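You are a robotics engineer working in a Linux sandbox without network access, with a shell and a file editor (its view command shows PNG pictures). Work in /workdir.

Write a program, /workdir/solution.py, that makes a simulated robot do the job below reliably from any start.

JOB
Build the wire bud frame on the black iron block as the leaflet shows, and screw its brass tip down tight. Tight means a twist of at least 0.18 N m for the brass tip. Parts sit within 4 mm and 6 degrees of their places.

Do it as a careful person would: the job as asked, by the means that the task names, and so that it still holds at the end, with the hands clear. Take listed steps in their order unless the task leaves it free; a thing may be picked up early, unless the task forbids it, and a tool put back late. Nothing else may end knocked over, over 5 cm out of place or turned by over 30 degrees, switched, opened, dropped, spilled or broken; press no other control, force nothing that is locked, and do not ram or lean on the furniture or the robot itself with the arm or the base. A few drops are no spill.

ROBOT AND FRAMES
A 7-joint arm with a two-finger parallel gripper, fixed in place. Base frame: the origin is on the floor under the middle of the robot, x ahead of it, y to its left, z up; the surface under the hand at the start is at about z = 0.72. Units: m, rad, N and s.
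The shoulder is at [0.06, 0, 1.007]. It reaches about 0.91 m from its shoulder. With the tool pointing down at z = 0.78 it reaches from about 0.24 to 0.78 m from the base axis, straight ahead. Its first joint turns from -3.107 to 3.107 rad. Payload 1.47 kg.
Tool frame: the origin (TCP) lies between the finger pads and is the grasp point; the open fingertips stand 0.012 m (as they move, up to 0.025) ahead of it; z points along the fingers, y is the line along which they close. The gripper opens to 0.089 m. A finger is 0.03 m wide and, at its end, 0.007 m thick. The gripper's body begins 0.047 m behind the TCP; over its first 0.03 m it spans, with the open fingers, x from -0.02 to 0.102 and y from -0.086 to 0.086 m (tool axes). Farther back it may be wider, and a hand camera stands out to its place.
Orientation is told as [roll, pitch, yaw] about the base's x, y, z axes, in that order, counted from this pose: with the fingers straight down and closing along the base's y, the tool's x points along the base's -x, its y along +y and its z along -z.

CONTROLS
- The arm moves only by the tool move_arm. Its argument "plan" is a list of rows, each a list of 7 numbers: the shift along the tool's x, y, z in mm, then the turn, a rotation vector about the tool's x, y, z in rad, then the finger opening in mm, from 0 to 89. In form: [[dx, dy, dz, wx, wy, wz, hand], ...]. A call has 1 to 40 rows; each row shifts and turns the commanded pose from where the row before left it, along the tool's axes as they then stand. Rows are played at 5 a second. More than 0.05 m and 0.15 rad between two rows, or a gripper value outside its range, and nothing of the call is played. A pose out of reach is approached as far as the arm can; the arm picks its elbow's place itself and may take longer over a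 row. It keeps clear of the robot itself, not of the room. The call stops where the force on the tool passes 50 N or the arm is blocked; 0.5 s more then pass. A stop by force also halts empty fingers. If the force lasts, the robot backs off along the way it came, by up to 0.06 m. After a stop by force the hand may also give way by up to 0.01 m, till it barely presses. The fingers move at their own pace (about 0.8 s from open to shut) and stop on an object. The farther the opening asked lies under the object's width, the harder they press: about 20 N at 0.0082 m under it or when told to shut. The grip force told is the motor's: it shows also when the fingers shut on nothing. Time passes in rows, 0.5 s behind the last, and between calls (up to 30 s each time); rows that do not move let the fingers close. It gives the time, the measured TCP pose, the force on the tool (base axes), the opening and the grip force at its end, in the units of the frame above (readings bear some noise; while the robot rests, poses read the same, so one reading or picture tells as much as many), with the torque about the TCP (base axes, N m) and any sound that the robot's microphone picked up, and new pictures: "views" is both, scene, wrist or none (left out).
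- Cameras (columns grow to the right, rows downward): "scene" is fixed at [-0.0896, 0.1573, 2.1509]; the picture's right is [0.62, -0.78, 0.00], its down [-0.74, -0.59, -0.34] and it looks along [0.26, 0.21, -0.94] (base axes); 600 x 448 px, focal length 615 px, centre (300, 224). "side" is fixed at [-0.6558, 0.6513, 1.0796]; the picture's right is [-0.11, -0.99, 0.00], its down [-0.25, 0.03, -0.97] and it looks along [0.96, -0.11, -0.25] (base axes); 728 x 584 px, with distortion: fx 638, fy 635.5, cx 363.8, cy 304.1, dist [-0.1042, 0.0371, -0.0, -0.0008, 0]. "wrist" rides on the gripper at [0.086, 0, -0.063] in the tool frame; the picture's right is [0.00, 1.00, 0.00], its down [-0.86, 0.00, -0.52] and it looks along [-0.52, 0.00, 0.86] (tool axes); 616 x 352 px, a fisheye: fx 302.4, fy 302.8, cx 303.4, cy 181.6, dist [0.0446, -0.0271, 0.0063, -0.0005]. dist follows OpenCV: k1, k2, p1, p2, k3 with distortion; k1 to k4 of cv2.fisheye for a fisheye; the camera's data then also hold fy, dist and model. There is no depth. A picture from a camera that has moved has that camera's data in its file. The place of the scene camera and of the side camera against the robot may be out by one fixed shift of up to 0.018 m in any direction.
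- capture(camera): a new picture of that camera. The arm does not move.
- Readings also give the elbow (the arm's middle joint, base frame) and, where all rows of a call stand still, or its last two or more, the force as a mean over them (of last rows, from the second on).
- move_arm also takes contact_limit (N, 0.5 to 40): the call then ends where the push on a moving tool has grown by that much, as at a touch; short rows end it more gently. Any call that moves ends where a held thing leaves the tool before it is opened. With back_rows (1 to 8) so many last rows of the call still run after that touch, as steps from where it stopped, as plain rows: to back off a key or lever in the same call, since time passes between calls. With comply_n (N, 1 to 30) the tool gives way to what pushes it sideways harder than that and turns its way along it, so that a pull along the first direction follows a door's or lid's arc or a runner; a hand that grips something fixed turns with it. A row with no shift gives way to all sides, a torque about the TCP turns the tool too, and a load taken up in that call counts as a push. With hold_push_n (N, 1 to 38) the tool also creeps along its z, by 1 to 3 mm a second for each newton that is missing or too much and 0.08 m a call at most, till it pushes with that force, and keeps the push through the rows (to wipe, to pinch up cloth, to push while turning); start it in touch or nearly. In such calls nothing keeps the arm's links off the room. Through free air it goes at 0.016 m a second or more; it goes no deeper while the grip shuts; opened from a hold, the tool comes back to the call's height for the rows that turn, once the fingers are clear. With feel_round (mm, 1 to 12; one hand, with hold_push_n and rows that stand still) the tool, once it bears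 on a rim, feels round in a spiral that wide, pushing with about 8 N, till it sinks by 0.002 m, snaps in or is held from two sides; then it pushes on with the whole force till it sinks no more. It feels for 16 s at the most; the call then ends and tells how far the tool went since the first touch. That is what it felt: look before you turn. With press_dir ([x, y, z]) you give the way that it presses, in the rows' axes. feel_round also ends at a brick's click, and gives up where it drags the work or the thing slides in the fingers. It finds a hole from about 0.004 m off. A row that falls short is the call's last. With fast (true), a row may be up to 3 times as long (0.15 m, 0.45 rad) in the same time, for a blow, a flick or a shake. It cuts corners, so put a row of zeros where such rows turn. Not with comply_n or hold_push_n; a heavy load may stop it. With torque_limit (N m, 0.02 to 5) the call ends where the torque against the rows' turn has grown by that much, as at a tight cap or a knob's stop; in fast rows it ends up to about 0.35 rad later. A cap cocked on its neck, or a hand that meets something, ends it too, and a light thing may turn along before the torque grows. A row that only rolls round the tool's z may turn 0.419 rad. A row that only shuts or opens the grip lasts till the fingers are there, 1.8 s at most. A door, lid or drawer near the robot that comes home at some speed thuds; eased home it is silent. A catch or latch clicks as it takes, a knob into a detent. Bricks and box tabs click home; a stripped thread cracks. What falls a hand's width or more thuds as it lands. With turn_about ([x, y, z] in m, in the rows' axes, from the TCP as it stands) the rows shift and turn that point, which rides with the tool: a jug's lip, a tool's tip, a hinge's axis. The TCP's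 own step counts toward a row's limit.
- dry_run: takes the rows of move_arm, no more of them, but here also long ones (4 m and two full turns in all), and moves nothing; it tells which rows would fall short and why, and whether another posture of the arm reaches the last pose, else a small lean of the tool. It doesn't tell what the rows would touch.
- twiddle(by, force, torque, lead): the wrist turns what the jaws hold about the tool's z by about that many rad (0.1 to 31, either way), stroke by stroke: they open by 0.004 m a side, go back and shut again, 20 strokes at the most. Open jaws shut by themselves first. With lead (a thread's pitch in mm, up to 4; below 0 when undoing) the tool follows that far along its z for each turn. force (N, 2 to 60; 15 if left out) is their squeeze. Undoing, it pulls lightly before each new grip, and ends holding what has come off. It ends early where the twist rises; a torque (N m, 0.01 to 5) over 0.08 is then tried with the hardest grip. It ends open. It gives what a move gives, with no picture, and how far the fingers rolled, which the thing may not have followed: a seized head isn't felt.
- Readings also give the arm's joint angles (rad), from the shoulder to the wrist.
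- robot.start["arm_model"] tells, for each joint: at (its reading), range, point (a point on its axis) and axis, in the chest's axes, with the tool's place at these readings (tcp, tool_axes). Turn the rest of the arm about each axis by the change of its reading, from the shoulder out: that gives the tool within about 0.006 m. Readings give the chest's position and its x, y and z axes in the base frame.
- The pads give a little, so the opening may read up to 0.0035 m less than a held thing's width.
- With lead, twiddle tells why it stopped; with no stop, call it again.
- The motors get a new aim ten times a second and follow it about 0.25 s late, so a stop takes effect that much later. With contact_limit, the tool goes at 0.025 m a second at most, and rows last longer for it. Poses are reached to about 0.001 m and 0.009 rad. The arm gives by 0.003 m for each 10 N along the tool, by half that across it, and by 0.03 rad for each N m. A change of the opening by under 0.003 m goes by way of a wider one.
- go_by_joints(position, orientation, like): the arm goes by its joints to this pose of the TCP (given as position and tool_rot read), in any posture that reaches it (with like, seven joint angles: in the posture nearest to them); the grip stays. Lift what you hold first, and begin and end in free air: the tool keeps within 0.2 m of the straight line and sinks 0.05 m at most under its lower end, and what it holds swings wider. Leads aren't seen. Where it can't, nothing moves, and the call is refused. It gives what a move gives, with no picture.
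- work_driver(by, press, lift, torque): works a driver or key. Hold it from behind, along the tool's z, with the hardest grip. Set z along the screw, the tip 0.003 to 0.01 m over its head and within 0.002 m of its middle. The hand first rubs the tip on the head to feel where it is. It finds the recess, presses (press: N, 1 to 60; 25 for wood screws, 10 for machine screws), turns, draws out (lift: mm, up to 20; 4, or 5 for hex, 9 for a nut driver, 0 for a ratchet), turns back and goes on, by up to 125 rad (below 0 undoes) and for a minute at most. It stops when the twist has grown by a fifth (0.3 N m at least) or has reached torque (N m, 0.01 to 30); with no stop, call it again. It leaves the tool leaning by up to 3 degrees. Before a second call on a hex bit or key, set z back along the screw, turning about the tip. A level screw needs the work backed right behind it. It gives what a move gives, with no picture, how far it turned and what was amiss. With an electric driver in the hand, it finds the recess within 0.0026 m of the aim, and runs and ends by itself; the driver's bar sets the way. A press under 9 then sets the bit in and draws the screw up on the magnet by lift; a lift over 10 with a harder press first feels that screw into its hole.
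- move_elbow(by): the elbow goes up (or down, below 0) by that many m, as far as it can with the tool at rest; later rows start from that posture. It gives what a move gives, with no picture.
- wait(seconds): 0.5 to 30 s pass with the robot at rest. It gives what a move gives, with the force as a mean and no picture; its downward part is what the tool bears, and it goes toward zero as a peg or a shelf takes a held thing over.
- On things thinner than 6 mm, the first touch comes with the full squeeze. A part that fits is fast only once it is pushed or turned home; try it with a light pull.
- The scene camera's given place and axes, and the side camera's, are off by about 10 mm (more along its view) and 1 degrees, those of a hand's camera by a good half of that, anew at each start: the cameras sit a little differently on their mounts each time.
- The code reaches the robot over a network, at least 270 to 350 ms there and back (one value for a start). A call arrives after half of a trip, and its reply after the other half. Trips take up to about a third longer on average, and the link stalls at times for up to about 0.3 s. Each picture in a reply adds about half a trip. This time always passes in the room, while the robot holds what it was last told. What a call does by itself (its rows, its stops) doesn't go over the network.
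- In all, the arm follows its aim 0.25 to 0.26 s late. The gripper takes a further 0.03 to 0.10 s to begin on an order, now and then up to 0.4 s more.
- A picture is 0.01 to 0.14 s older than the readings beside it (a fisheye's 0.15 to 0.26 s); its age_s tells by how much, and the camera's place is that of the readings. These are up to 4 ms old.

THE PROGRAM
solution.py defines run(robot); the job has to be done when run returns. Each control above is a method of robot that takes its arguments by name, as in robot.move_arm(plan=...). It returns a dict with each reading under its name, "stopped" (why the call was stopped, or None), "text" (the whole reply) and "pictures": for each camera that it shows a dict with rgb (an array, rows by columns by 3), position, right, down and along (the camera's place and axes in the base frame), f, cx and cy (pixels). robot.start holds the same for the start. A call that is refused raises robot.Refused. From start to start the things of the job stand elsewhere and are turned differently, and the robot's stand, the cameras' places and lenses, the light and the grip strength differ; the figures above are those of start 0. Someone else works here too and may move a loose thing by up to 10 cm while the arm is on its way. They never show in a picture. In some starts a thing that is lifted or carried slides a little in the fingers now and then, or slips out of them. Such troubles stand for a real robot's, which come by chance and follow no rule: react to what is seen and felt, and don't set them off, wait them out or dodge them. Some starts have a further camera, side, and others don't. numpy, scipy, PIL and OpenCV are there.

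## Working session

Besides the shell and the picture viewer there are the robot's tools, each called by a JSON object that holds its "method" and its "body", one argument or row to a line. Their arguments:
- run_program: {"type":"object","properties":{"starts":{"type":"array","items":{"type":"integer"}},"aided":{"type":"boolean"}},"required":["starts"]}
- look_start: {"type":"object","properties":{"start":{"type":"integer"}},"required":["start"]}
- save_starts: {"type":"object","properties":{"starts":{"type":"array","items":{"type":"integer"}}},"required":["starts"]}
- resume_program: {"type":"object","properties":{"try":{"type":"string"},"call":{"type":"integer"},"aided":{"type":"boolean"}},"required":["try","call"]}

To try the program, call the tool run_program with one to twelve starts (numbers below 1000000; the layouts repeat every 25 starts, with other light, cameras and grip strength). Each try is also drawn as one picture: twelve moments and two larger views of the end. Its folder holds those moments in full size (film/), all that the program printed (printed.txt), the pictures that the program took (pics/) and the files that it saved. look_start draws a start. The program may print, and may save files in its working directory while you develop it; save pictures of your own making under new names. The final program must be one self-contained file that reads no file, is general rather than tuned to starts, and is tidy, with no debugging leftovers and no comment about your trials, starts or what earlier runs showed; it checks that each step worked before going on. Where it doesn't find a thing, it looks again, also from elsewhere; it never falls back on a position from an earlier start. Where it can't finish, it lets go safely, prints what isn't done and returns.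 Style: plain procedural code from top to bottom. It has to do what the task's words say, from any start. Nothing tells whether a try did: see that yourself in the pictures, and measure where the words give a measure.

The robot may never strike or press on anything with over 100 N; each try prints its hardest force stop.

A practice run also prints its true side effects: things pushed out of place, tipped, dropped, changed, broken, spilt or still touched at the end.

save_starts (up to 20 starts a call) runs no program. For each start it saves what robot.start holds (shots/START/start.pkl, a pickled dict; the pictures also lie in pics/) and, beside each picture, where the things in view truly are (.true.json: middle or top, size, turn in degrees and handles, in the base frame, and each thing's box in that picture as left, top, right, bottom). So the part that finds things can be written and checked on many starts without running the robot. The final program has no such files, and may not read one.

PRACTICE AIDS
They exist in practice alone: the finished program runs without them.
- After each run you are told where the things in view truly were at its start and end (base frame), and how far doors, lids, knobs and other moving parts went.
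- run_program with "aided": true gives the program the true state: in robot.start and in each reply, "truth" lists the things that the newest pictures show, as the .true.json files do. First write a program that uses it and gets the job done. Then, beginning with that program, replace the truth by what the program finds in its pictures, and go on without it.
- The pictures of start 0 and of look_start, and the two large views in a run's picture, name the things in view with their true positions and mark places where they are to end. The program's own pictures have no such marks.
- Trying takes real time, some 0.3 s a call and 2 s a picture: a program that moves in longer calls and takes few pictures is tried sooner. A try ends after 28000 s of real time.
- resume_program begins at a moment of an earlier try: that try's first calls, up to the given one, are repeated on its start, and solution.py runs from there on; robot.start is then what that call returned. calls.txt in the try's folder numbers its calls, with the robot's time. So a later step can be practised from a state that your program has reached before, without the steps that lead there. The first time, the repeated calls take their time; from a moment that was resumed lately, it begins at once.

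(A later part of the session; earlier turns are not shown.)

```bash
cd /workdir && cat src/a_head.py src/b_move.py src/c_cam.py
```

```text
"""Builds the wire bud frame on the iron block: ribs, band, hoops, crown cup and brass tip.

Lengths are in metres and angles in radians; finger openings are in millimetres.
"""
from itertools import product
from types import SimpleNamespace

import cv2
import numpy as np
from scipy import ndimage
from scipy.optimize import least_squares
from scipy.spatial import cKDTree
from scipy.spatial.transform import Rotation

UP = np.array([0.0, 0.0, 1.0])
MM = 0.001

# The robot.
TOOL_DOWN = np.diag([-1.0, 1.0, -1.0])
SHOULDER = np.array([0.06, 0.0, 1.007])
CAMERA_AT = np.array([0.0862, 0.0, -0.0628])
CAMERA_AXES = np.array([[0.0, -0.856, -0.517], [1.0, 0.0, 0.0], [0.0, -0.517, 0.856]])
FOREARM_RADIUS = 0.055

# The room that each box of the hand should have, from the fingertips to the wrist, and the cost of a collision.
HAND_ROOM = np.array([4, 5, 8, 10, 14, 14, 16, 20]) * MM
BLOCKED = 100.0

# The block, with heights counted from its top. Its rod ends in the threaded stud.
BLOCK_RADIUS, BLOCK_HEIGHT, ROD_HEIGHT = 0.070, 0.030, 0.227
SLOT_MIDDLE, SLOT_DEPTH = 0.043, 0.024

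# The two parts boards, left (1) and right (-1): half sizes and places, away from the robot and toward the block.
BOARD_HEIGHT = 0.009
BOARD_HALF = np.array([0.100, 0.190])
HOLDERS = [(-0.020, 0.158), (-0.020, 0.116), (-0.020, 0.074), (-0.020, 0.032)]
HOLDER_HALF, HOLDER_HEIGHT, RAIL_HEIGHT = (0.026, 0.012), 0.027, 0.020
RAILS = {1: [((-0.020, -0.090), (0.005, 0.052)), ((0.020, -0.090), (0.005, 0.052))],
         -1: [((0.0, -0.030), (0.086, 0.005)), ((0.0, -0.110), (0.086, 0.005))]}
FREE_SPOTS = [(1, 0.055, 0.100), (1, 0.055, 0.020), (1, -0.065, 0.090), (-1, 0.055, 0.100), (-1, 0.055, 0.030),
              (-1, -0.065, 0.090), (-1, 0.0, -0.070)]

# A loose rib is laid flat beside the holders, or propped on two of them: that point of it on their edge, at that slope.
RIB_BEDS = [(outward, inward) for outward in (0.06, 0.145) for inward in (0.06, -0.02)]
RIB_PROPS = [(0.006, 0.137), (0.006, 0.095), (0.006, 0.053)]
RIB_PROPPED_AT, RIB_PROPPED_SLOPE = np.array([0.0194, 0.0, 0.061]), 0.157

# The leaflet leans behind the block: half its width, its depth, its height and its slope.
LEAFLET_HALF, LEAFLET_DEPTH, LEAFLET_HEIGHT, LEAFLET_SLOPE = 0.210, 0.193, 0.265, 2.0

# A rib's wires in millimetres, outward and upward from the middle of its foot's lower edge.
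RIB_WIRES = [
    [(15, 24), (18.5, 33), (28.5, 48), (37, 63), (41.5, 76), (42, 94), (38.5, 112), (32, 128), (23, 144), (11.5, 158),
     (-1.5, 174), (-10.5, 186), (-19, 198), (-25.5, 212), (-26.5, 233)],
    [(-15, 24), (-12, 37), (-5, 48.5), (4, 63), (12.5, 78), (14.5, 94), (13, 110), (9, 125), (3.5, 139), (-9, 166),
     (-19, 186), (-25, 200), (-27, 214)],
    [(18, 33), (-5, 48.5), (37, 63), (12.5, 78), (42, 94), (13, 110), (32, 128), (3.5, 139), (12, 157), (-9, 166)],
    [(42, 74.5), (55, 74.5)], [(26, 140.5), (38, 140.5)], [(-10, 186), (3, 186)]]
RIB_FOOT = np.array([-0.013, 0.0, -0.110])
RIB_GRIP, RIB_PRONG, RIB_HEIGHT = (0.009, 0.169), (0.054, 0.075), 0.234

# Where a fallen rib can be taken: outward and upward in millimetres, the slant of its edges if they run side by side.
RIB_HOLDS = [(0, 4, 0.0), (14, 52, 0.52), (26.8, 100, -0.05), (24.5, 114, -0.2), (15, 140, None),
             (2, 162, None), (-13, 185, None)]
RIB_THICKNESS, RIB_WIDTH = 3.0, 31.0

# How far the fingers reach past its round wires: enough to lift it, or only enough to drag it.
FIRM_BITE, SLIGHT_BITE = 0.004, -0.001

# The parts. Heights count from a part's middle, and seat is that middle's height over the block's top.
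# The pads bear on a part between the heights of side, where it is width millimetres thick, and end at reach.
RIB = SimpleNamespace(name="rib", side=(0.0, 0.0), reach=-0.010, match=0.4, wire=0.0026)
BAND = SimpleNamespace(name="woven band", radius=0.0905, half=0.0115, seat=0.0635, side=(0.002, 0.010), reach=-0.004,
                       match=0.5, width=4.0, wire=0.0032, wires=(-0.010, 0.010), home=(1, 0.0, -0.090),
                       pinch_radius=0.0899)
LARGE_HOOP = SimpleNamespace(name="large hoop", radius=0.0725, half=0.0035, seat=0.121, side=(0.0, 0.0), reach=-0.008,
                             match=0.6, width=6.5, wire=0.005, wires=(0.0,), home=(-1, 0.0, -0.070), pinch_radius=0.0707)
SMALL_HOOP = SimpleNamespace(name="small hoop", radius=0.036, half=0.0035, seat=0.166, side=(0.0, 0.0), reach=-0.010,
                             match=0.6, width=77.0, wire=0.005, wires=(0.0,), home=(1, 0.0, -0.090))
CUP = SimpleNamespace(name="crown cup", radius=0.025, half=0.011, seat=0.205, side=(-0.006, 0.004), reach=-0.008,
                      match=0.62, width=50.0, profile=np.array([(-11, 25), (4, 25), (11, 21)]) * MM)
TIP = SimpleNamespace(name="brass tip", radius=0.013, half=0.018, seat=0.234, side=(-0.014, -0.005), reach=-0.015,
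                      match=0.5, width=26.0, profile=np.array([(-18, 13), (-4.5, 13), (0, 11.2), (8, 5.8), (18, 1.3)]) * MM)
RINGS = (BAND, LARGE_HOOP, SMALL_HOOP)
PARTS = (*RINGS, CUP, TIP)

# The tip lies on its knurl or on its cone: the tilt of its axis and the height of its middle.
TIP_ON_ITS_SIDE = [(np.pi / 2, 0.013), (1.885, 0.011)]

# The opening of fingers that hold the tip by its base and its point.
TIP_LENGTH = 35.0

THREAD_PITCH, TWIST = 1.25, 0.27

# Places to look at when a part is sought: from the block, away from the robot and to the left, and the camera's side.
TABLE_SWEEP = [(0.05, -0.3, 0.0), (-0.1, -0.25, 0.0), (-0.03, -0.5, -1.0), (-0.1, -0.05, 2.3), (0.12, -0.15, -1.5),
               (0.0, 0.3, 0.0), (-0.1, 0.15, -2.3), (0.12, 0.15, 1.5), (-0.03, 0.5, 1.0), (0.0, -0.35, 2.0)]

# Offsets in millimetres at which a rib's foot is tried on its slot: along and across it.
SLOT_PROBES = ([(0, 0), (0, 0), (-2.5, 0), (2.5, 0), (-5, 0), (5, 0), (0, 1.5), (0, -1.5), (-7.5, 0), (7.5, 0)]
               + [(along, across) for along in (-2.5, 2.5, -5, 5) for across in (1.5, -1.5)]
               + [(-10, 0), (10, 0), (-12.5, 0), (12.5, 0), (0, 3), (0, -3)])

# A rib that is held by its edges is slid over its slot instead: the twists that are tried, and the side to start from.
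SLOT_SLIDES = [(0.0, 1), (0.06, -1), (-0.06, 1), (0.0, -1)]

# Offsets in millimetres at which a part is tried on the stud: along and across the fingers' closing line.
STUD_PROBES = [(0, 0), (0, 1.4), (0, -1.4), (1.2, 0), (-1.2, 0), (0, 0), (0, 2.8), (0, -2.8),
               (1.2, 1.4), (-1.2, 1.4), (1.2, -1.4), (-1.2, -1.4), (0, 0), (0, 4.2), (0, -4.2), (0, 0)]

S = SimpleNamespace()


class Unfinished(Exception):
    """A step that cannot be completed."""


# ---------------------------------------------------------------- geometry

def turn(vector):
    return Rotation.from_rotvec(vector).as_matrix()


def turn_of(matrix):
    return Rotation.from_matrix(matrix).as_rotvec()


def wrap(angle, period=2 * np.pi):
    return (angle + period / 2) % period - period / 2


def heading(angle):
    """Level unit vectors for one angle or an array of angles."""
    return np.stack([np.cos(angle), np.sin(angle), np.zeros_like(angle)], -1)


def angle_of(vector):
    return float(np.arctan2(vector[1], vector[0]))


def bearing(point):
    """Direction of a point as seen from the shoulder."""
    return angle_of(point - SHOULDER)


def unit(vector):
    return vector / (np.linalg.norm(vector, axis=-1, keepdims=True) + 1e-12)


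def angle_between(one, other):
    return float(np.arccos(np.clip(one @ other, -1, 1)))


def level(vector):
    return np.array([vector[0], vector[1], 0.0])


def at_height(point, z):
    return np.array([point[0], point[1], z])


def upright(yaw):
    """Tool axes with the fingers straight down and the camera on the side that yaw points to."""
    return turn(UP * (yaw + np.pi)) @ TOOL_DOWN


def placed(places, axes, points):
    """Where points that ride with a body come to lie in each of its poses."""
    return places[..., None, :] + points @ np.swapaxes(axes, -1, -2)


def axes_about(axis):
    """Axes whose third is the given one, and whose first is level."""
    first = unit(np.cross(UP, axis)) if abs(axis[2]) < 0.99999 else heading(0.0)
    return np.stack([first, np.cross(axis, first), axis], 1)


def along_wires(wires, step):
    """Evenly spread points on some polylines, and the direction of the line at each."""
    points, directions = [], []
    for wire in wires:
        for start, end in zip(wire, wire[1:]):
            count = max(1, round(np.linalg.norm(end - start) / step))
            points += [start + (end - start) * (k + 0.5) / count for k in range(count)]
            directions += [unit(end - start)] * count
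    return np.array(points), np.array(directions)


def swung(pose, pivot, rotation):
    """A pose turned about a pivot by a rotation vector."""
    return pivot + turn(rotation) @ (pose[0] - pivot), turn(rotation) @ pose[1]


def circle(radius, height, count):
    return radius * heading(np.linspace(0, 2 * np.pi, count + 1)) + height * UP


def shape_parts():
    """Gives each part its points in its own axes; those of wire parts come with the wire's direction."""
    wires = [np.insert(np.array(wire) * MM, 1, 0.0, axis=1) + RIB_FOOT for wire in RIB_WIRES]
    RIB.points, RIB.directions = along_wires(wires, 0.007)
    for ring in RINGS:
        ring.points, ring.directions = along_wires([circle(ring.radius, height, 72) for height in ring.wires], 1.0)
    for solid in (CUP, TIP):
        solid.points = np.vstack([circle(radius, height, 16) for height, radius in solid.profile])

# ---------------------------------------------------------------- moving

def reading():
    """The measured place and axes of the tool."""
    axes = Rotation.from_euler("xyz", S.reply["tool_rot"]).as_matrix() @ TOOL_DOWN
    return np.array(S.reply["position"], float), axes


def stretch(place, axes):
    """Distance from the shoulder to the wrist; the arm is straight at 0.649."""
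    arm = place - SHOULDER
    axial = (arm * axes[..., 2]).sum(-1)
    return np.hypot(np.linalg.norm(np.cross(arm, axes[..., 2]), axis=-1) - 0.076, axial - 0.247)


def leaned(place, axes, angle):
    """The axes turned, by one angle or several, so that the fingers point away from the robot."""
    return turn(np.multiply.outer(angle, heading(bearing(place) - np.pi / 2))) @ axes


def holding(point, place, axes, limit=0.632):
    """The tool pose that puts a point of the tool at a place, leaning no more than the reach asks."""
    leaning = leaned(place, axes, np.arange(0.0, 1.3, 0.01))
    places = place - leaning @ point
    least = np.maximum(stretch(places, leaning), limit).argmin()
    return places[least], leaning[least]


def within_reach(place, axes, limit=0.632):
    return holding(np.zeros(3), place, axes, limit)


def lean_and_roll(place, axes):
    """Splits tool axes into a lean from the vertical and the wrist's roll from its middle."""
    pivot = np.cross(-UP, axes[:, 2])
    lean = pivot / max(np.linalg.norm(pivot), 1e-9) * np.arccos(np.clip(-axes[2, 2], -1, 1))
    return lean, wrap(angle_of(turn(-lean) @ axes[:, 0]) - bearing(place))


def line(start, end, step=0.045, swing=0.14):
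    """Poses along a straight line, turning the shortest way."""
    rotation = turn_of(start[1].T @ end[1])
    count = max(1, int(np.ceil(max(np.linalg.norm(end[0] - start[0]) / step, np.linalg.norm(rotation) / swing))))
    return [(start[0] + (end[0] - start[0]) * k / count, start[1] @ turn(rotation * k / count))
            for k in range(1, count + 1)]


def arc(start, end):
    """Poses along a curve round the robot that keeps the wrist's roll within its range."""
    def numbers(pose):
        lean, roll = lean_and_roll(*pose)
        return np.r_[np.linalg.norm(level(pose[0] - SHOULDER)), bearing(pose[0]), pose[0][2], roll, lean]

    def pose_of(x):
        place = at_height(SHOULDER + x[0] * heading(x[1]), x[2])
        return within_reach(place, turn(x[4:]) @ upright(x[1] + x[3]), limit)

    limit = max(0.63, stretch(*start), stretch(*end)) + 0.002
    first, last = numbers(start), numbers(end)
    way = np.hypot(max(first[0], last[0]) * (last[1] - first[1]), np.linalg.norm((last - first)[[0, 2]]))
    swing = np.hypot(last[1] + last[3] - first[1] - first[3], np.linalg.norm(last[4:] - first[4:]))
    count = max(1, int(np.ceil(max(way / 0.044, swing / 0.135))))
    poses = [start]
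    for k in range(1, count + 1):
        poses += line(poses[-1], end if k == count else pose_of(first + (last - first) * k / count), 0.049, 0.148)
    return poses[1:]


def play(poses, still=0, views="none", **options):
    """Sends the tool through the poses and keeps track of its commanded pose. True if nothing stopped it."""
    poses = [step for pair in zip([S.pose, *poses], poses) for step in line(*pair, 0.0495, 0.149)]
    poses += [poses[-1] if poses else S.pose] * still
    while poses:
        batch, poses = poses[:40], poses[40:]
        trail = [S.pose] + batch
        plan = [[*(a[1].T @ (b[0] - a[0]) / MM), *turn_of(a[1].T @ b[1]), S.opening] for a, b in zip(trail, batch)]
        S.reply = S.robot.move_arm(plan=np.array(plan, float).tolist(), views="none" if poses else views, **options)
        S.pose = batch[-1]
        place, axes = reading()
        if S.reply["stopped"]:
            steps = [pose for a, b in zip(trail, batch) for pose in line(a, b, 0.3 * MM, 0.003)]
            S.pose = min(steps, key=lambda pose: np.linalg.norm(pose[0] - place)
                         + 0.1 * np.linalg.norm(turn_of(pose[1].T @ axes)))
        fell_short = "out of reach" in S.reply["text"]
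        if fell_short or "now the measured one" in S.reply["text"] or np.linalg.norm(S.pose[0] - place) > 0.008:
            S.pose = (place, axes)
        if fell_short or S.reply["stopped"]:
            return False
    if still >= 2:
        S.pose = (reading()[0], S.pose[1])
    return True


def move(place, axes=None, step=0.045, **options):
    """A straight move of the tool."""
    return play(line(S.pose, (place, S.pose[1] if axes is None else axes), step), **options)


def fingers(opening, still=2, **options):
    S.opening = opening
    play([], still, **options)


def joint_frames(angles):
    """Tool pose, joint points and joint axes of the arm at these joint angles."""
    model = S.robot.start["arm_model"]
    chest = np.array(S.robot.start["chest position"])
    rotation, shift, points, axes = np.eye(3), np.zeros(3), [], []
    for axis, point, angle, rest in zip(model["axis"], model["point"], angles, model["at"]):
        axis, point = unit(np.array(axis)), chest + point
        points.append(rotation @ point + shift)
        axes.append(rotation @ axis)
        step = turn(axis * (angle - rest))
        shift, rotation = shift + rotation @ (point - step @ point), rotation @ step
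    tool = rotation @ (chest + model["tcp"]) + shift, rotation @ np.array(model["tool_axes"]).T
    return tool, np.array(points), np.array(axes)


def plain_posture(place, axes):
    """Joint angles for a pose with the elbow up."""
    angles = np.array([bearing(place), 0, 0, 1.8, 0, 1.2, -lean_and_roll(place, axes)[1]])
    for _ in range(40):
        tool, points, joints = joint_frames(angles)
        jacobian = np.vstack([np.cross(joints, tool[0] - points).T, 0.3 * joints.T])
        jacobian[:, 2] = 0
        miss = np.r_[place - tool[0], 0.3 * turn_of(axes @ tool[1].T)]
        change = jacobian.T @ np.linalg.solve(jacobian @ jacobian.T + 1e-4 * np.eye(6), miss)
        angles += change / max(1.0, np.abs(change).max() / 0.3)
    return angles


def go_by_joints(place, axes):
    """Goes to a pose high over the table and takes up the plain posture there."""
    angles = Rotation.from_matrix(axes @ TOOL_DOWN).as_euler("xyz")
    try:
        S.reply = S.robot.go_by_joints(position=place.tolist(), orientation=angles.tolist(),
                                       like=plain_posture(place, axes).tolist())
    except S.robot.Refused:
        return play(arc(S.pose, (place, axes)))
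    S.pose = reading() if S.reply["stopped"] else (place, axes)
    return not S.reply["stopped"]


def elbow_up():
    """Brings the elbow back over the arm's line, so that the forearm stays high."""
    if abs(S.reply["joint angles"][2]) > 0.35:
        S.reply = S.robot.move_elbow(by=0.3)


def viewpoint(target, distance, yaw, slant=0.3, floor=0.0):
    """A tool pose that shows the target from that distance, with the camera on the yaw side.

    slant is the angle between the line of sight and the fingers; floor is the lowest height of the tool.
    """
    for angle in np.arange(0.0, 1.3, 0.03):
        axes = leaned(target, upright(yaw), angle)
        sight = axes @ np.array([-np.sin(slant), 0, np.cos(slant)])
        place = target - sight * distance - axes @ CAMERA_AT
        place = place - sight * max(0.0, floor - place[2]) / max(-sight[2], 0.3)
        if stretch(place, axes) < 0.625:
            break
    return place, axes


def look_from(pose):
    """Goes there, comes to rest and takes a picture with the hand's camera."""
    play(arc(S.pose, pose), still=3, views="wrist")
    return wrist_picture()


def carry(point, places, axes, start=None, limit=0.632):
    """Poses that take a point of the tool along straight lines through the places."""
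    poses = [start or S.pose]
    for place in places:
        here = poses[-1][0] + poses[-1][1] @ point
        for waypoint, _ in line((here, axes), (place, axes), 0.04):
            poses += line(poses[-1], holding(point, waypoint, axes, limit), 0.049)
    return poses[1:]


def where(point):
    """Measured place of a point that rides with the tool."""
    place, axes = reading()
    return place + axes @ point


def in_tool(place):
    """A place in the tool's measured axes."""
    origin, axes = reading()
    return axes.T @ (place - origin)


def aim(point, target, loose=None):
    """Brings a point of the tool over the target, as finely as the arm's millimetre steps allow.

    A miss in the direction loose counts for less.
    """
    weights = np.eye(3) if loose is None else np.eye(3) - 0.6 * np.outer(loose, loose)
    steps = patch(np.zeros(3), 0.0, span(MM, MM), span(MM, MM)).reshape(-1, 3)
    for _ in range(4):
        miss = level(target - where(point))
        options = np.round(miss / MM) * MM + steps
        costs = np.linalg.norm((miss - options) @ weights, axis=1)
        if np.linalg.norm(miss @ weights) < max(0.5 * MM, costs.min() + 0.15 * MM):
            break
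        if not move(S.pose[0] + options[costs.argmin()], still=1):
            break


def clear_height():
    """A height of the tool at which the fingers pass over everything."""
    return max([S.block[2] + 0.268] + [centre[2] + 0.06 for centre, _ in S.poses.values()])


def rise():
    """Straight up to the clear height; a move that is cut short is taken up again."""
    for _ in range(3):
        if S.pose[0][2] < clear_height() - MM:
            play(carry(np.zeros(3), [at_height(S.pose[0], clear_height())], S.pose[1], limit=0.64))


def gap():
    """The measured opening of the fingers in millimetres."""
    return S.reply["finger_gap"] / MM


def touch_down(distance, force=2.0):
    """Lowers the tool slowly until it meets something. True if it did."""
    return not move(S.pose[0] - distance * UP, step=MM, contact_limit=force)

# ---------------------------------------------------------------- pictures

def wrist_picture():
    """The newest picture of the hand's camera, tied to the tool's place, without colour cast, the fingers blanked out."""
    place, axes = reading()
    picture = dict(S.reply["pictures"]["wrist"], tool=place)
    picture["rgb"] = (picture["rgb"] * S.balance).astype(np.float32)
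    smooth = cv2.GaussianBlur(picture["rgb"], (0, 0), 0.7)
    red, green, blue, _ = shares(smooth)
    picture["tone"] = np.sqrt(smooth + 10)
    yellow = ((1 - blue / red).clip(0) * ramp(green / red, 1.75, 1.35)).astype(np.float32)
    closed = cv2.morphologyEx(yellow, cv2.MORPH_CLOSE, cv2.getStructuringElement(cv2.MORPH_ELLIPSE, (11, 11)))
    picture["yellow"] = np.maximum(yellow, closed * ramp(smooth[..., 0], 150, 200))
    for box in box_points(hand_boxes(np.array([gap()])))[0, :4]:
        for finger in (box[box[:, 1] > 0], box[box[:, 1] < 0]):
            if len(finger):
                outline = cv2.convexHull(project(picture, placed(place, axes, finger)).round().astype(np.int32))
                cv2.fillConvexPoly(picture["tone"], outline, (np.nan,) * 3)
    return picture


def camera(picture, mount=None):
    """Place and axes of the hand's camera, with the error of its mount taken out."""
    mount = S.mount if mount is None else mount
    axes = Rotation.from_matrix(np.stack([picture["right"], picture["down"], picture["along"]], 1)).as_matrix()
    return picture["tool"] + axes @ (CAMERA_AT @ CAMERA_AXES + mount[:3]), axes @ turn(mount[3:])


def project(picture, points, mount=None):
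    """Pixels (column, row) at which the fisheye shows these points."""
    place, axes = camera(picture, mount)
    local = (points - place) @ axes
    radius = np.hypot(local[..., 0], local[..., 1]) + 1e-12
    angle = np.arctan2(radius, local[..., 2])
    bent = angle * (1 + np.polyval([*picture["dist"][::-1], 0], np.minimum(angle, 1.5) ** 2)) / radius
    return np.stack([picture["f"] * local[..., 0] * bent + picture["cx"],
                     picture["fy"] * local[..., 1] * bent + picture["cy"]], -1)


def look_up(picture, pixels, layer):
    """The picture's values at a two-dimensional array of pixels; NaN outside the picture."""
    return cv2.remap(np.asarray(picture[layer], np.float32), pixels.astype(np.float32), None, cv2.INTER_LINEAR,
                     borderMode=cv2.BORDER_CONSTANT, borderValue=(np.nan,) * 3)


def sample(picture, points, layer="rgb"):
    return look_up(picture, project(picture, points), layer)


def patch(centre, yaw, along, across):
    """A level grid of points, indexed by the offsets along yaw and to the left of it."""
    return centre + along[:, None, None] * heading(yaw) + across[None, :, None] * heading(yaw + np.pi / 2)


def span(half, step):
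    count = int(round(half / step))
    return np.arange(-count, count + 1) * step


def shares(colours):
    """Red, green and blue as parts of their sum, and the brightness."""
    total = colours.sum(-1) + 3.0
    return (colours[..., 0] + 1) / total, (colours[..., 1] + 1) / total, (colours[..., 2] + 1) / total, total / 3


def ramp(value, low, high):
    return np.nan_to_num(np.clip((value - low) / (high - low), 0, 1))


def correlate(image, kernel):
    return cv2.filter2D(image.astype(np.float32), -1, kernel.astype(np.float32), borderType=cv2.BORDER_CONSTANT)
```

```bash
cd /workdir && cat src/d_block.py src/e_board.py src/f_prong.py src/g_parts.py
```

```text
# ---------------------------------------------------------------- seeing the block

def spot_block(picture, centre, half):
    """Best match of the grey disc with eight dark slots near centre: score, middle of its top, yaw."""
    step = 1.5 * MM
    points = patch(centre, 0.0, span(half, step), span(half, step))
    *colour, light = shares(sample(picture, points))
    light = np.nan_to_num(light)
    closed = cv2.morphologyEx(light, cv2.MORPH_CLOSE, np.ones((7, 7), np.uint8))
    dark = np.minimum((closed - light) / (closed + 10), 0.5)
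    grey = ramp(np.ptp(colour, axis=0), 0.20, 0.13) * ramp(closed, 200, 150) * ramp(closed, 8, 16)
    x, y = np.meshgrid(span(0.066, step), span(0.066, step), indexing="ij")
    radius, angle = np.hypot(x, y), np.arctan2(y, x)
    disc = (radius < 0.064).astype(float)
    greyness = correlate(grey, disc / disc.sum())
    best = (0.0, centre, 0.0)
    for yaw in np.arange(-22.5, 22.5, 3.0) * np.pi / 180:
        aside = radius * np.abs(np.sin(wrap(angle - yaw, np.pi / 4)))
        slots = np.exp(-(aside / 0.0018) ** 2) * (np.abs(radius - SLOT_MIDDLE) < 0.0165)
        plain = disc * (aside > 0.004)
        score = correlate(dark, slots / slots.sum() - plain / plain.sum()) * greyness ** 2
        peak = np.unravel_index(score.argmax(), score.shape)
        if score[peak] > best[0]:
            best = (float(score[peak]), points[peak], yaw)
    return best


def slot_pixels(picture, block, yaw):
    """The middles of the slots that lie in plain view: pairs of slot number and pixel."""
    along, across = span(0.023, 0.25 * MM), span(0.008, 0.25 * MM)
    middle = np.abs(along) < 0.010
    found = []
    for slot in range(8):
        way = yaw + slot * np.pi / 4
        centre = block + SLOT_MIDDLE * heading(way)
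        light = sample(picture, patch(centre, way, along, across)).mean(-1)
        if np.isnan(light).any():
            continue
        dark = 1 - light / np.median(light)
        profile = dark[middle].mean(0)
        if profile.max() < 0.35 or dark.min() < -0.45:
            continue
        weight = np.clip(profile - 0.3 * profile.max(), 0, None)
        aside = weight @ across / weight.sum()
        lengthwise = dark[:, np.abs(across - aside) < MM].mean(1)
        weight = np.clip(lengthwise / max(np.median(lengthwise[middle]), 0.01), 0.25, 0.75) - 0.25
        if abs(weight.sum() * 0.5 * MM - 0.033) < 0.003:
            outward = weight @ along / weight.sum()
            found.append((slot, project(picture, centre + outward * heading(way) + aside * heading(way + np.pi / 2))))
    return found


def slot_misses(sights, block, yaw, mount):
    misses = [project(picture, block + SLOT_MIDDLE * heading(yaw + slot * np.pi / 4), mount) - pixel
              for picture, slot, pixel in sights]
    return np.ravel(misses)


def fit_mount(pictures):
    """Finds the camera's mount and the block together; gives the number of slots used and their scatter."""
    guesses = [spot_block(picture, S.block, 0.11)[1:] for picture in pictures]
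    for _ in range(3):
        sights = []
        for picture, (block, yaw) in zip(pictures, guesses):
            sights += [(picture, *seen) for seen in slot_pixels(picture, block, S.yaw + wrap(yaw - S.yaw, np.pi / 4))]
        if len(sights) < 12:
            return len(sights), np.inf

        def misses(x):
            return np.r_[slot_misses(sights, x[6:9], x[9], x[:6]), x[:6] * 10]

        fit = least_squares(misses, np.r_[S.mount, S.block, S.yaw], x_scale=MM, loss="soft_l1", f_scale=0.3)
        S.mount, S.block, S.yaw = fit.x[:6], fit.x[6:9], fit.x[9]
        guesses = [(S.block, S.yaw)] * len(pictures)
    return len(sights), float(np.std(fit.fun))


# ---------------------------------------------------------------- seeing the boards and the leaflet

def table_height():
    return S.block[2] - BLOCK_HEIGHT


def cloth_and_wood(colours):
    """How much each colour looks like the green cloth, and like the dull brown of a board."""
    red, green, _, light = shares(colours)
    return ramp(green - red, 0.04, 0.12), ramp(green - red, 0.06, 0.02) * ramp(light, 150, 110)


def spot_board(picture, side):
    """Best match of a brown board on the cloth, left (1) or right (-1) of the block: score, middle, yaw."""
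    step = 4 * MM
    centre = at_height(S.block, table_height() + BOARD_HEIGHT)
    x, y = np.meshgrid(span(0.115, step), span(0.205, step), indexing="ij")
    outside = np.maximum(np.abs(x) - BOARD_HALF[0], np.abs(y) - BOARD_HALF[1])
    inner, border = (outside < -0.002) * np.where(outside > -0.02, 3.0, 1.0), 1.0 * (outside > 0.002)
    best = (0.0, centre, 0.0)
    for yaw in bearing(S.block) + span(0.8, 0.04):
        points = patch(centre + side * 0.33 * heading(yaw + np.pi / 2), yaw, span(0.26, step), span(0.36, step))
        cloth, wood = cloth_and_wood(sample(picture, points))
        score = correlate(wood - cloth, inner / inner.sum()).clip(0) * correlate(cloth, border / border.sum())
        peak = np.unravel_index(score.argmax(), score.shape)
        if score[peak] > best[0]:
            best = (float(score[peak]), points[peak], yaw)
    return best


def board_edges(picture, centre, yaw, reach):
    """Points on the board's upper edges, where they stand against the cloth, each with its side's number."""
    steps = span(reach, 0.5 * MM)
    eye = camera(picture)[0]
    found = []
    for side in range(4):
        outward = heading(yaw + side * np.pi / 2)
        middle = centre + BOARD_HALF[side % 2] * outward
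        if (eye - middle) @ outward > 0:
            continue
        points = patch(middle, yaw + side * np.pi / 2, steps, span(BOARD_HALF[1 - side % 2] - 0.01, 0.005))
        for row, colours in zip(points.swapaxes(0, 1), sample(picture, points).swapaxes(0, 1)):
            inner, outer = colours[:4].mean(0), colours[-4:].mean(0)
            if np.isnan(colours).any() or cloth_and_wood(inner)[1] < 0.3 or cloth_and_wood(outer)[0] < 0.9:
                continue
            tint = colours[:, 1] - colours[:, 0]
            share = (tint - tint[:4].mean()) / (tint[-4:].mean() - tint[:4].mean())
            within = (1 - ramp(share, 0.2, 0.8)).mean()
            found.append((side, row[0] + (row[-1] - row[0]) * within))
    return found


def fit_board(picture, centre, yaw):
    """Fits the board's outline: its middle, its yaw and the number of edge points that agree."""
    agreeing = 0
    for reach in (0.014, 0.006, 0.005):
        edges = board_edges(picture, centre, yaw, reach)
        if len(edges) < 20:
            return centre, yaw, 0
        sides, points = np.array([edge[0] for edge in edges]), np.array([edge[1] for edge in edges])

        def misses(x):
            outward = heading(x[2] + sides * np.pi / 2)
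            edge = ((points - np.r_[x[:2], 0]) * outward).sum(1) - BOARD_HALF[sides % 2] - x[3]
            return np.r_[edge, 0.1 * (x[:2] - centre[:2]), 0.3 * x[3]]

        fit = least_squares(misses, [*centre[:2], yaw, 0], x_scale=MM, loss="soft_l1", f_scale=0.3 * MM)
        centre, yaw = at_height(fit.x, centre[2]), fit.x[2]
        agreeing = int((np.abs(fit.fun) < MM).sum())
    return centre, yaw, agreeing



def spot_leaflet(pictures):
    """The middle of the leaflet's lower edge and its yaw: where paper begins behind the block's cloth."""
    step = 4 * MM
    x, y = np.meshgrid(span(0.024, step), span(LEAFLET_HALF + 0.04, step), indexing="ij")
    inner = (x > 0) & (np.abs(y) < LEAFLET_HALF)
    kernel = inner / inner.sum() - ~inner / (~inner).sum()
    fits = []
    for yaw in table_yaw() + span(0.3, 0.025):
        points = patch(on_table(0.17, 0.05), yaw, span(0.1, step), span(0.4, step))
        colours = np.array([sample(picture, points) for picture in pictures])
        red, green, _, light = shares(colours)
        paper = ramp(green - red, 0.06, 0.02) * ramp(red - green, 0.06, 0.03) * ramp(light, 50, 80)
        score = correlate(paper.sum(0) / np.maximum(np.isfinite(light).sum(0), 1) - 0.5, kernel)
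        fits.append((score.max(), (points[np.unravel_index(score.argmax(), score.shape)], yaw)))
    return best_of(fits)

# ---------------------------------------------------------------- seeing a rib

def prong_end(picture, expected, outward, aside, length, width):
    """Where a rib's lowest prong, seen end-on from above, ends: the point at the expected height, and its contrast.

    The end is sought within length of the expected point along outward, and within width along aside.
    """
    step = 0.25 * MM
    along, across = span(length + 0.007, step), span(width + 0.003, step)
    points = expected + along[:, None, None] * outward + across[None, :, None] * aside
    colours = ndimage.gaussian_filter(np.nan_to_num(sample(picture, points)), (0, 1.5, 0))
    colours = np.sqrt(colours + 10)
    left, middle, right = colours[:, :-24], colours[:, 12:-12], colours[:, 24:]
    wire = np.minimum(np.linalg.norm(middle - left, axis=2), np.linalg.norm(middle - right, axis=2))
    seen = ramp(wire, 0.4, 1.6)
    total = np.cumsum(seen, 0)
    score = ((total[28:-28] - total[:-56]) - (total[56:] - total[28:-28])) / 28
    score += 0.02 * ndimage.uniform_filter1d(wire, 28, 0)[14:-42]
    row, column = np.unravel_index(score.argmax(), score.shape)
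    profile = wire[row + 16:row + 41, column]
    inside = np.median(profile[2:9])
    end = along[row + 22] + step * (ramp(profile[6:], 0.3 * inside, 0.7 * inside).sum() - 0.5)
    weight = np.clip(wire[row + 14:row + 26].mean(0) - 0.5 * inside, 0, None)[max(column - 8, 0):column + 9] + 1e-9
    offset = weight @ across[12:-12][max(column - 8, 0):column + 9] / weight.sum()
    return expected + end * outward + offset * aside, float(score[row, column])



# ---------------------------------------------------------------- seeing loose parts

def spokes(axes, count):
    """Unit vectors all round each of several axes."""
    first = unit(np.cross(axes, [0.59, 0.47, 0.66]))
    angles = np.arange(count)[:, None] * 2 * np.pi / count
    return first[:, None] * np.cos(angles) + np.cross(axes, first)[:, None] * np.sin(angles)


def circle_edges(picture, centres, axes, radius, count):
    """Points round several circles, and the directions that lead across each circle in the picture."""
    outward = spokes(axes, count)
    points = centres[:, None] + radius * outward
    return points, unit(np.cross(np.cross(axes[:, None], outward), points - camera(picture)[0]))


def silhouette(picture, centres, axes, profile):
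    """Points on the outline of a round solid in several poses, with outward directions and weights."""
    outward = spokes(unit(centres - camera(picture)[0]), 20)
    along = (outward * axes[:, None]).sum(-1, keepdims=True)
    across = outward - along * axes[:, None]
    extent = along * profile[:, 0] + np.linalg.norm(across, axis=-1, keepdims=True) * profile[:, 1]
    farthest = profile[extent.argmax(-1)]
    corners = centres[:, None] + farthest[..., :1] * axes[:, None] + farthest[..., 1:] * unit(across)
    sides = np.roll(corners, -1, 1) - corners
    normals = unit(outward + np.roll(outward, -1, 1))
    lengths = np.abs((sides * unit(np.roll(outward, -1, 1) - outward)).sum(-1))
    points = np.concatenate([corners + sides * share for share in (0.17, 0.5, 0.83)], 1)
    return points, np.tile(normals, (1, 3, 1)), np.tile(lengths / lengths.sum(1, keepdims=True), 3) / 3


def pixel_size(picture, centres):
    return np.linalg.norm(centres.mean(0) - camera(picture)[0]) / picture["f"]


def step_across(picture, points, across):
    """How clearly the colour changes across an outline, from 0 to 1 at each of its points."""
    change = sample(picture, points + across, "tone") - sample(picture, points - across, "tone")
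    return np.nan_to_num(np.tanh(np.linalg.norm(change, axis=-1) / 2.0), nan=0.2)


def greyness(tone):
    return ramp(tone[..., 2] / (tone.max(-1) + 0.01), 0.72, 0.85)


def wire_strength(left, wire, right):
    """How clearly a grey wire stands out from the colours on both sides of it, from 0 to 1; NaN where hidden."""
    contrast = np.minimum(np.linalg.norm(wire - left, axis=-1), np.linalg.norm(wire - right, axis=-1))
    return np.tanh(contrast / 2.5) * greyness(wire)


def wire_match(picture, part, centres, axes):
    """How well a ring in each of these poses follows wires in the picture."""
    points = placed(centres, axes, part.points)
    across = unit(np.cross(placed(0 * centres, axes, part.directions), points - camera(picture)[0]))
    pixels = project(picture, points)
    width = project(picture, points + part.wire * across) - pixels
    clear = 0.7 * width + 1.2 * unit(width)
    left, one, other, right = (look_up(picture, pixels + offset, "tone")
                               for offset in (-clear, -0.2 * width, 0.2 * width, clear))
    return np.nan_to_num(wire_strength(left, (one + other) / 2, right), nan=0.3).mean(1)


def cup_match(picture, centres, axes):
    """How well the cup in each of these poses explains the picture: its hole, its even top, its outline."""
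    pixel = pixel_size(picture, centres)
    tops = centres + CUP.half * axes
    hole, rim = (circle_edges(picture, tops, axes, radius, 24) for radius in (0.0047, CUP.profile[-1, 1]))
    outline, outward, weights = silhouette(picture, centres, axes, CUP.profile)
    inner, outer = (np.nan_to_num(sample(picture, tops[:, None] + radius * spokes(axes, 16), "tone"))
                    for radius in (0.010, 0.016))
    uneven = np.minimum(outer.std(1), 0.5 + 1.5 * np.abs(outer - inner).mean(1))
    even = ramp(uneven.max(-1), 1.6, 0.6) * greyness(outer.mean(1))
    edges = (0.35 * step_across(picture, hole[0], hole[1] * 1.3 * pixel).mean(1)
             + 0.4 * step_across(picture, rim[0], rim[1] * 1.5 * pixel).mean(1)
             + 0.25 * (step_across(picture, outline, outward * 1.5 * pixel) * weights).sum(1))
    return edges * (0.5 + 0.5 * even)


def tip_match(picture, centres, axes):
    """How well the tip's outline in each of these poses parts brass from what is not brass."""
    pixel = pixel_size(picture, centres)
    outline, outward, weights = silhouette(picture, centres, axes, TIP.profile)
    inside, outside = (np.nan_to_num(sample(picture, outline + outward * way * (1.5 * pixel + 0.001), "yellow"))
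                       for way in (-1, 1))
    edge = step_across(picture, outline, outward * 1.3 * pixel)
    return (ramp(inside, 0.4, 0.6) * np.tanh((inside - outside) / 0.2) * (0.3 + 0.7 * edge) * weights).sum(1)


def match(pictures, part, centres, axes):
    if part is RIB:
        return rib_match(pictures, centres, axes)
    if part is CUP or part is TIP:
        solid_match = cup_match if part is CUP else tip_match
        return np.mean([solid_match(picture, centres, axes[..., 2]) for picture in pictures], 0)
    return np.mean([wire_match(picture, part, centres, axes) for picture in pictures], 0)


def best_pose(rating, pose, shifts, tilts, frame, rounds):
    """Searches round a pose, so far along and about the axes of the frame, for the best rating and its pose."""
    random = np.random.default_rng(0)

    def poses(trials):
        steps = np.clip(trials, -3, 3) * np.r_[shifts, tilts]
        centres, axes = swung(pose, frame[0], steps[:, 3:] @ frame[1].T)
        return centres + steps[:, :3] @ frame[1].T, axes

    mean, scatter, best = np.zeros(6), np.eye(6), np.zeros((1, 6))
    for count in [600] + [160] * rounds:
        trials = np.vstack([best, random.multivariate_normal(mean, scatter, count)])
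        leaders = trials[np.argsort(0.002 * (trials ** 2).sum(1) - rating(*poses(trials)))[:20]]
        weights = np.linspace(2, 0.1, 20) / 21
        scatter = 0.25 * scatter + 0.75 * np.cov(leaders.T, aweights=weights)
        mean, best = weights @ leaders, leaders[:1]
    centres, axes = poses(best)
    return float(rating(centres, axes)[0]), (centres[0], axes[0])


def fit_part(pictures, part, pose, shifts, tilts, frame=None, rounds=14):
    """The match and the pose of the part that explain the pictures best; the frame is the part's own by default."""
    return best_pose(lambda *poses: match(pictures, part, *poses), pose, shifts, tilts, frame or pose, rounds)


def fit_resting(pictures, part, pose, shifts, tilts, rounds=14):
    """Like fit_part, for a part that is likely to touch the ground and cannot be in it."""
    def rating(centres, axes):
        points = placed(centres, axes, part.points[::2])
        over = (points[..., 2] - ground(points, -MM)).min(1) - getattr(part, "wire", 0.0) / 2
        return match(pictures, part, centres, axes) - 20 * (np.abs(over) - MM).clip(0, 0.005)

    return best_pose(rating, pose, shifts, tilts, pose, rounds)


def best_of(fits):
    return max(fits, key=lambda fit: fit[0], default=(0.0, None))


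def likely_places(picture, part, centre, half):
    """The few places on the table near centre that look most like a round part."""
    step = 1.5 * MM
    points = patch(at_height(centre, table_height() + 0.024), 0.0, span(half, step), span(half, step))
    radius = np.hypot(*np.meshgrid(span(part.radius + 0.012, step), span(part.radius + 0.012, step)))

    def mean_within(image, inner, outer):
        zone = (radius >= inner) & (radius < outer)
        return correlate(np.nan_to_num(image), zone / zone.sum())

    tone = np.nan_to_num(sample(picture, points, "tone"))
    if part is TIP:
        brass = ramp(sample(picture, points, "yellow"), 0.47, 0.67)
        score = mean_within(brass, 0, 0.011) - mean_within(brass, 0.020, 0.025)
    elif part is CUP:
        green = tone[..., 1]
        face = mean_within(green, 0.008, 0.016)
        uneven = np.sqrt(np.abs(mean_within(green ** 2, 0.008, 0.016) - face ** 2))
        hole = np.abs(face - mean_within(green, 0, 0.003))
        score = np.tanh(hole / 3) * ramp(uneven, 1.5, 0.2) * mean_within(greyness(tone), 0.008, 0.016) ** 2
    else:
        ridge = cv2.morphologyEx(tone[..., 2], cv2.MORPH_TOPHAT, np.ones((7, 7), np.uint8))
        score = mean_within(np.tanh(ridge / 2) * greyness(tone), part.radius - 0.003, part.radius + 0.003)
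    score *= ground(points) < table_height() + HOLDER_HEIGHT + MM
    peaks = np.argwhere((score == ndimage.maximum_filter(score, 13)) & (score > 0.15))
    return [points[tuple(peak)] for peak in sorted(peaks, key=lambda peak: -score[tuple(peak)])[:3]]


def spot_round_part(pictures, part, centre, half):
    """The match and the pose of a ring, the cup or the tip, if it lies on the table near centre."""
    places = []
    for place in (place for picture in pictures for place in likely_places(picture, part, centre, half)):
        if all(np.linalg.norm(place - other) > 0.008 for other in places):
            places.append(place)
    drop = 0.010 if part is CUP else 0.004
    _, pose = best_of(fit_part(pictures, part, (place - drop * UP, np.eye(3)), [0.004, 0.004, 0.005], [0.12, 0.12, 0],
                               rounds=6) for place in places)
    if pose is None:
        return 0.0, None
    tilt = 0.25 if part is TIP else 0.003 / part.radius
    guesses = [pose, (pose[0], np.eye(3))]
    if part is TIP:
        lying = at_height(pose[0], ground(pose[0]) + TIP.radius)
        guesses += [(lying, axes_about(unit(aside - 0.15 * UP))) for aside in circle(1.0, 0.0, 8)[1:]]
    return best_of(fit_resting(pictures, part, guess, [0.003] * 3, [tilt, tilt, 0]) for guess in guesses)
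```

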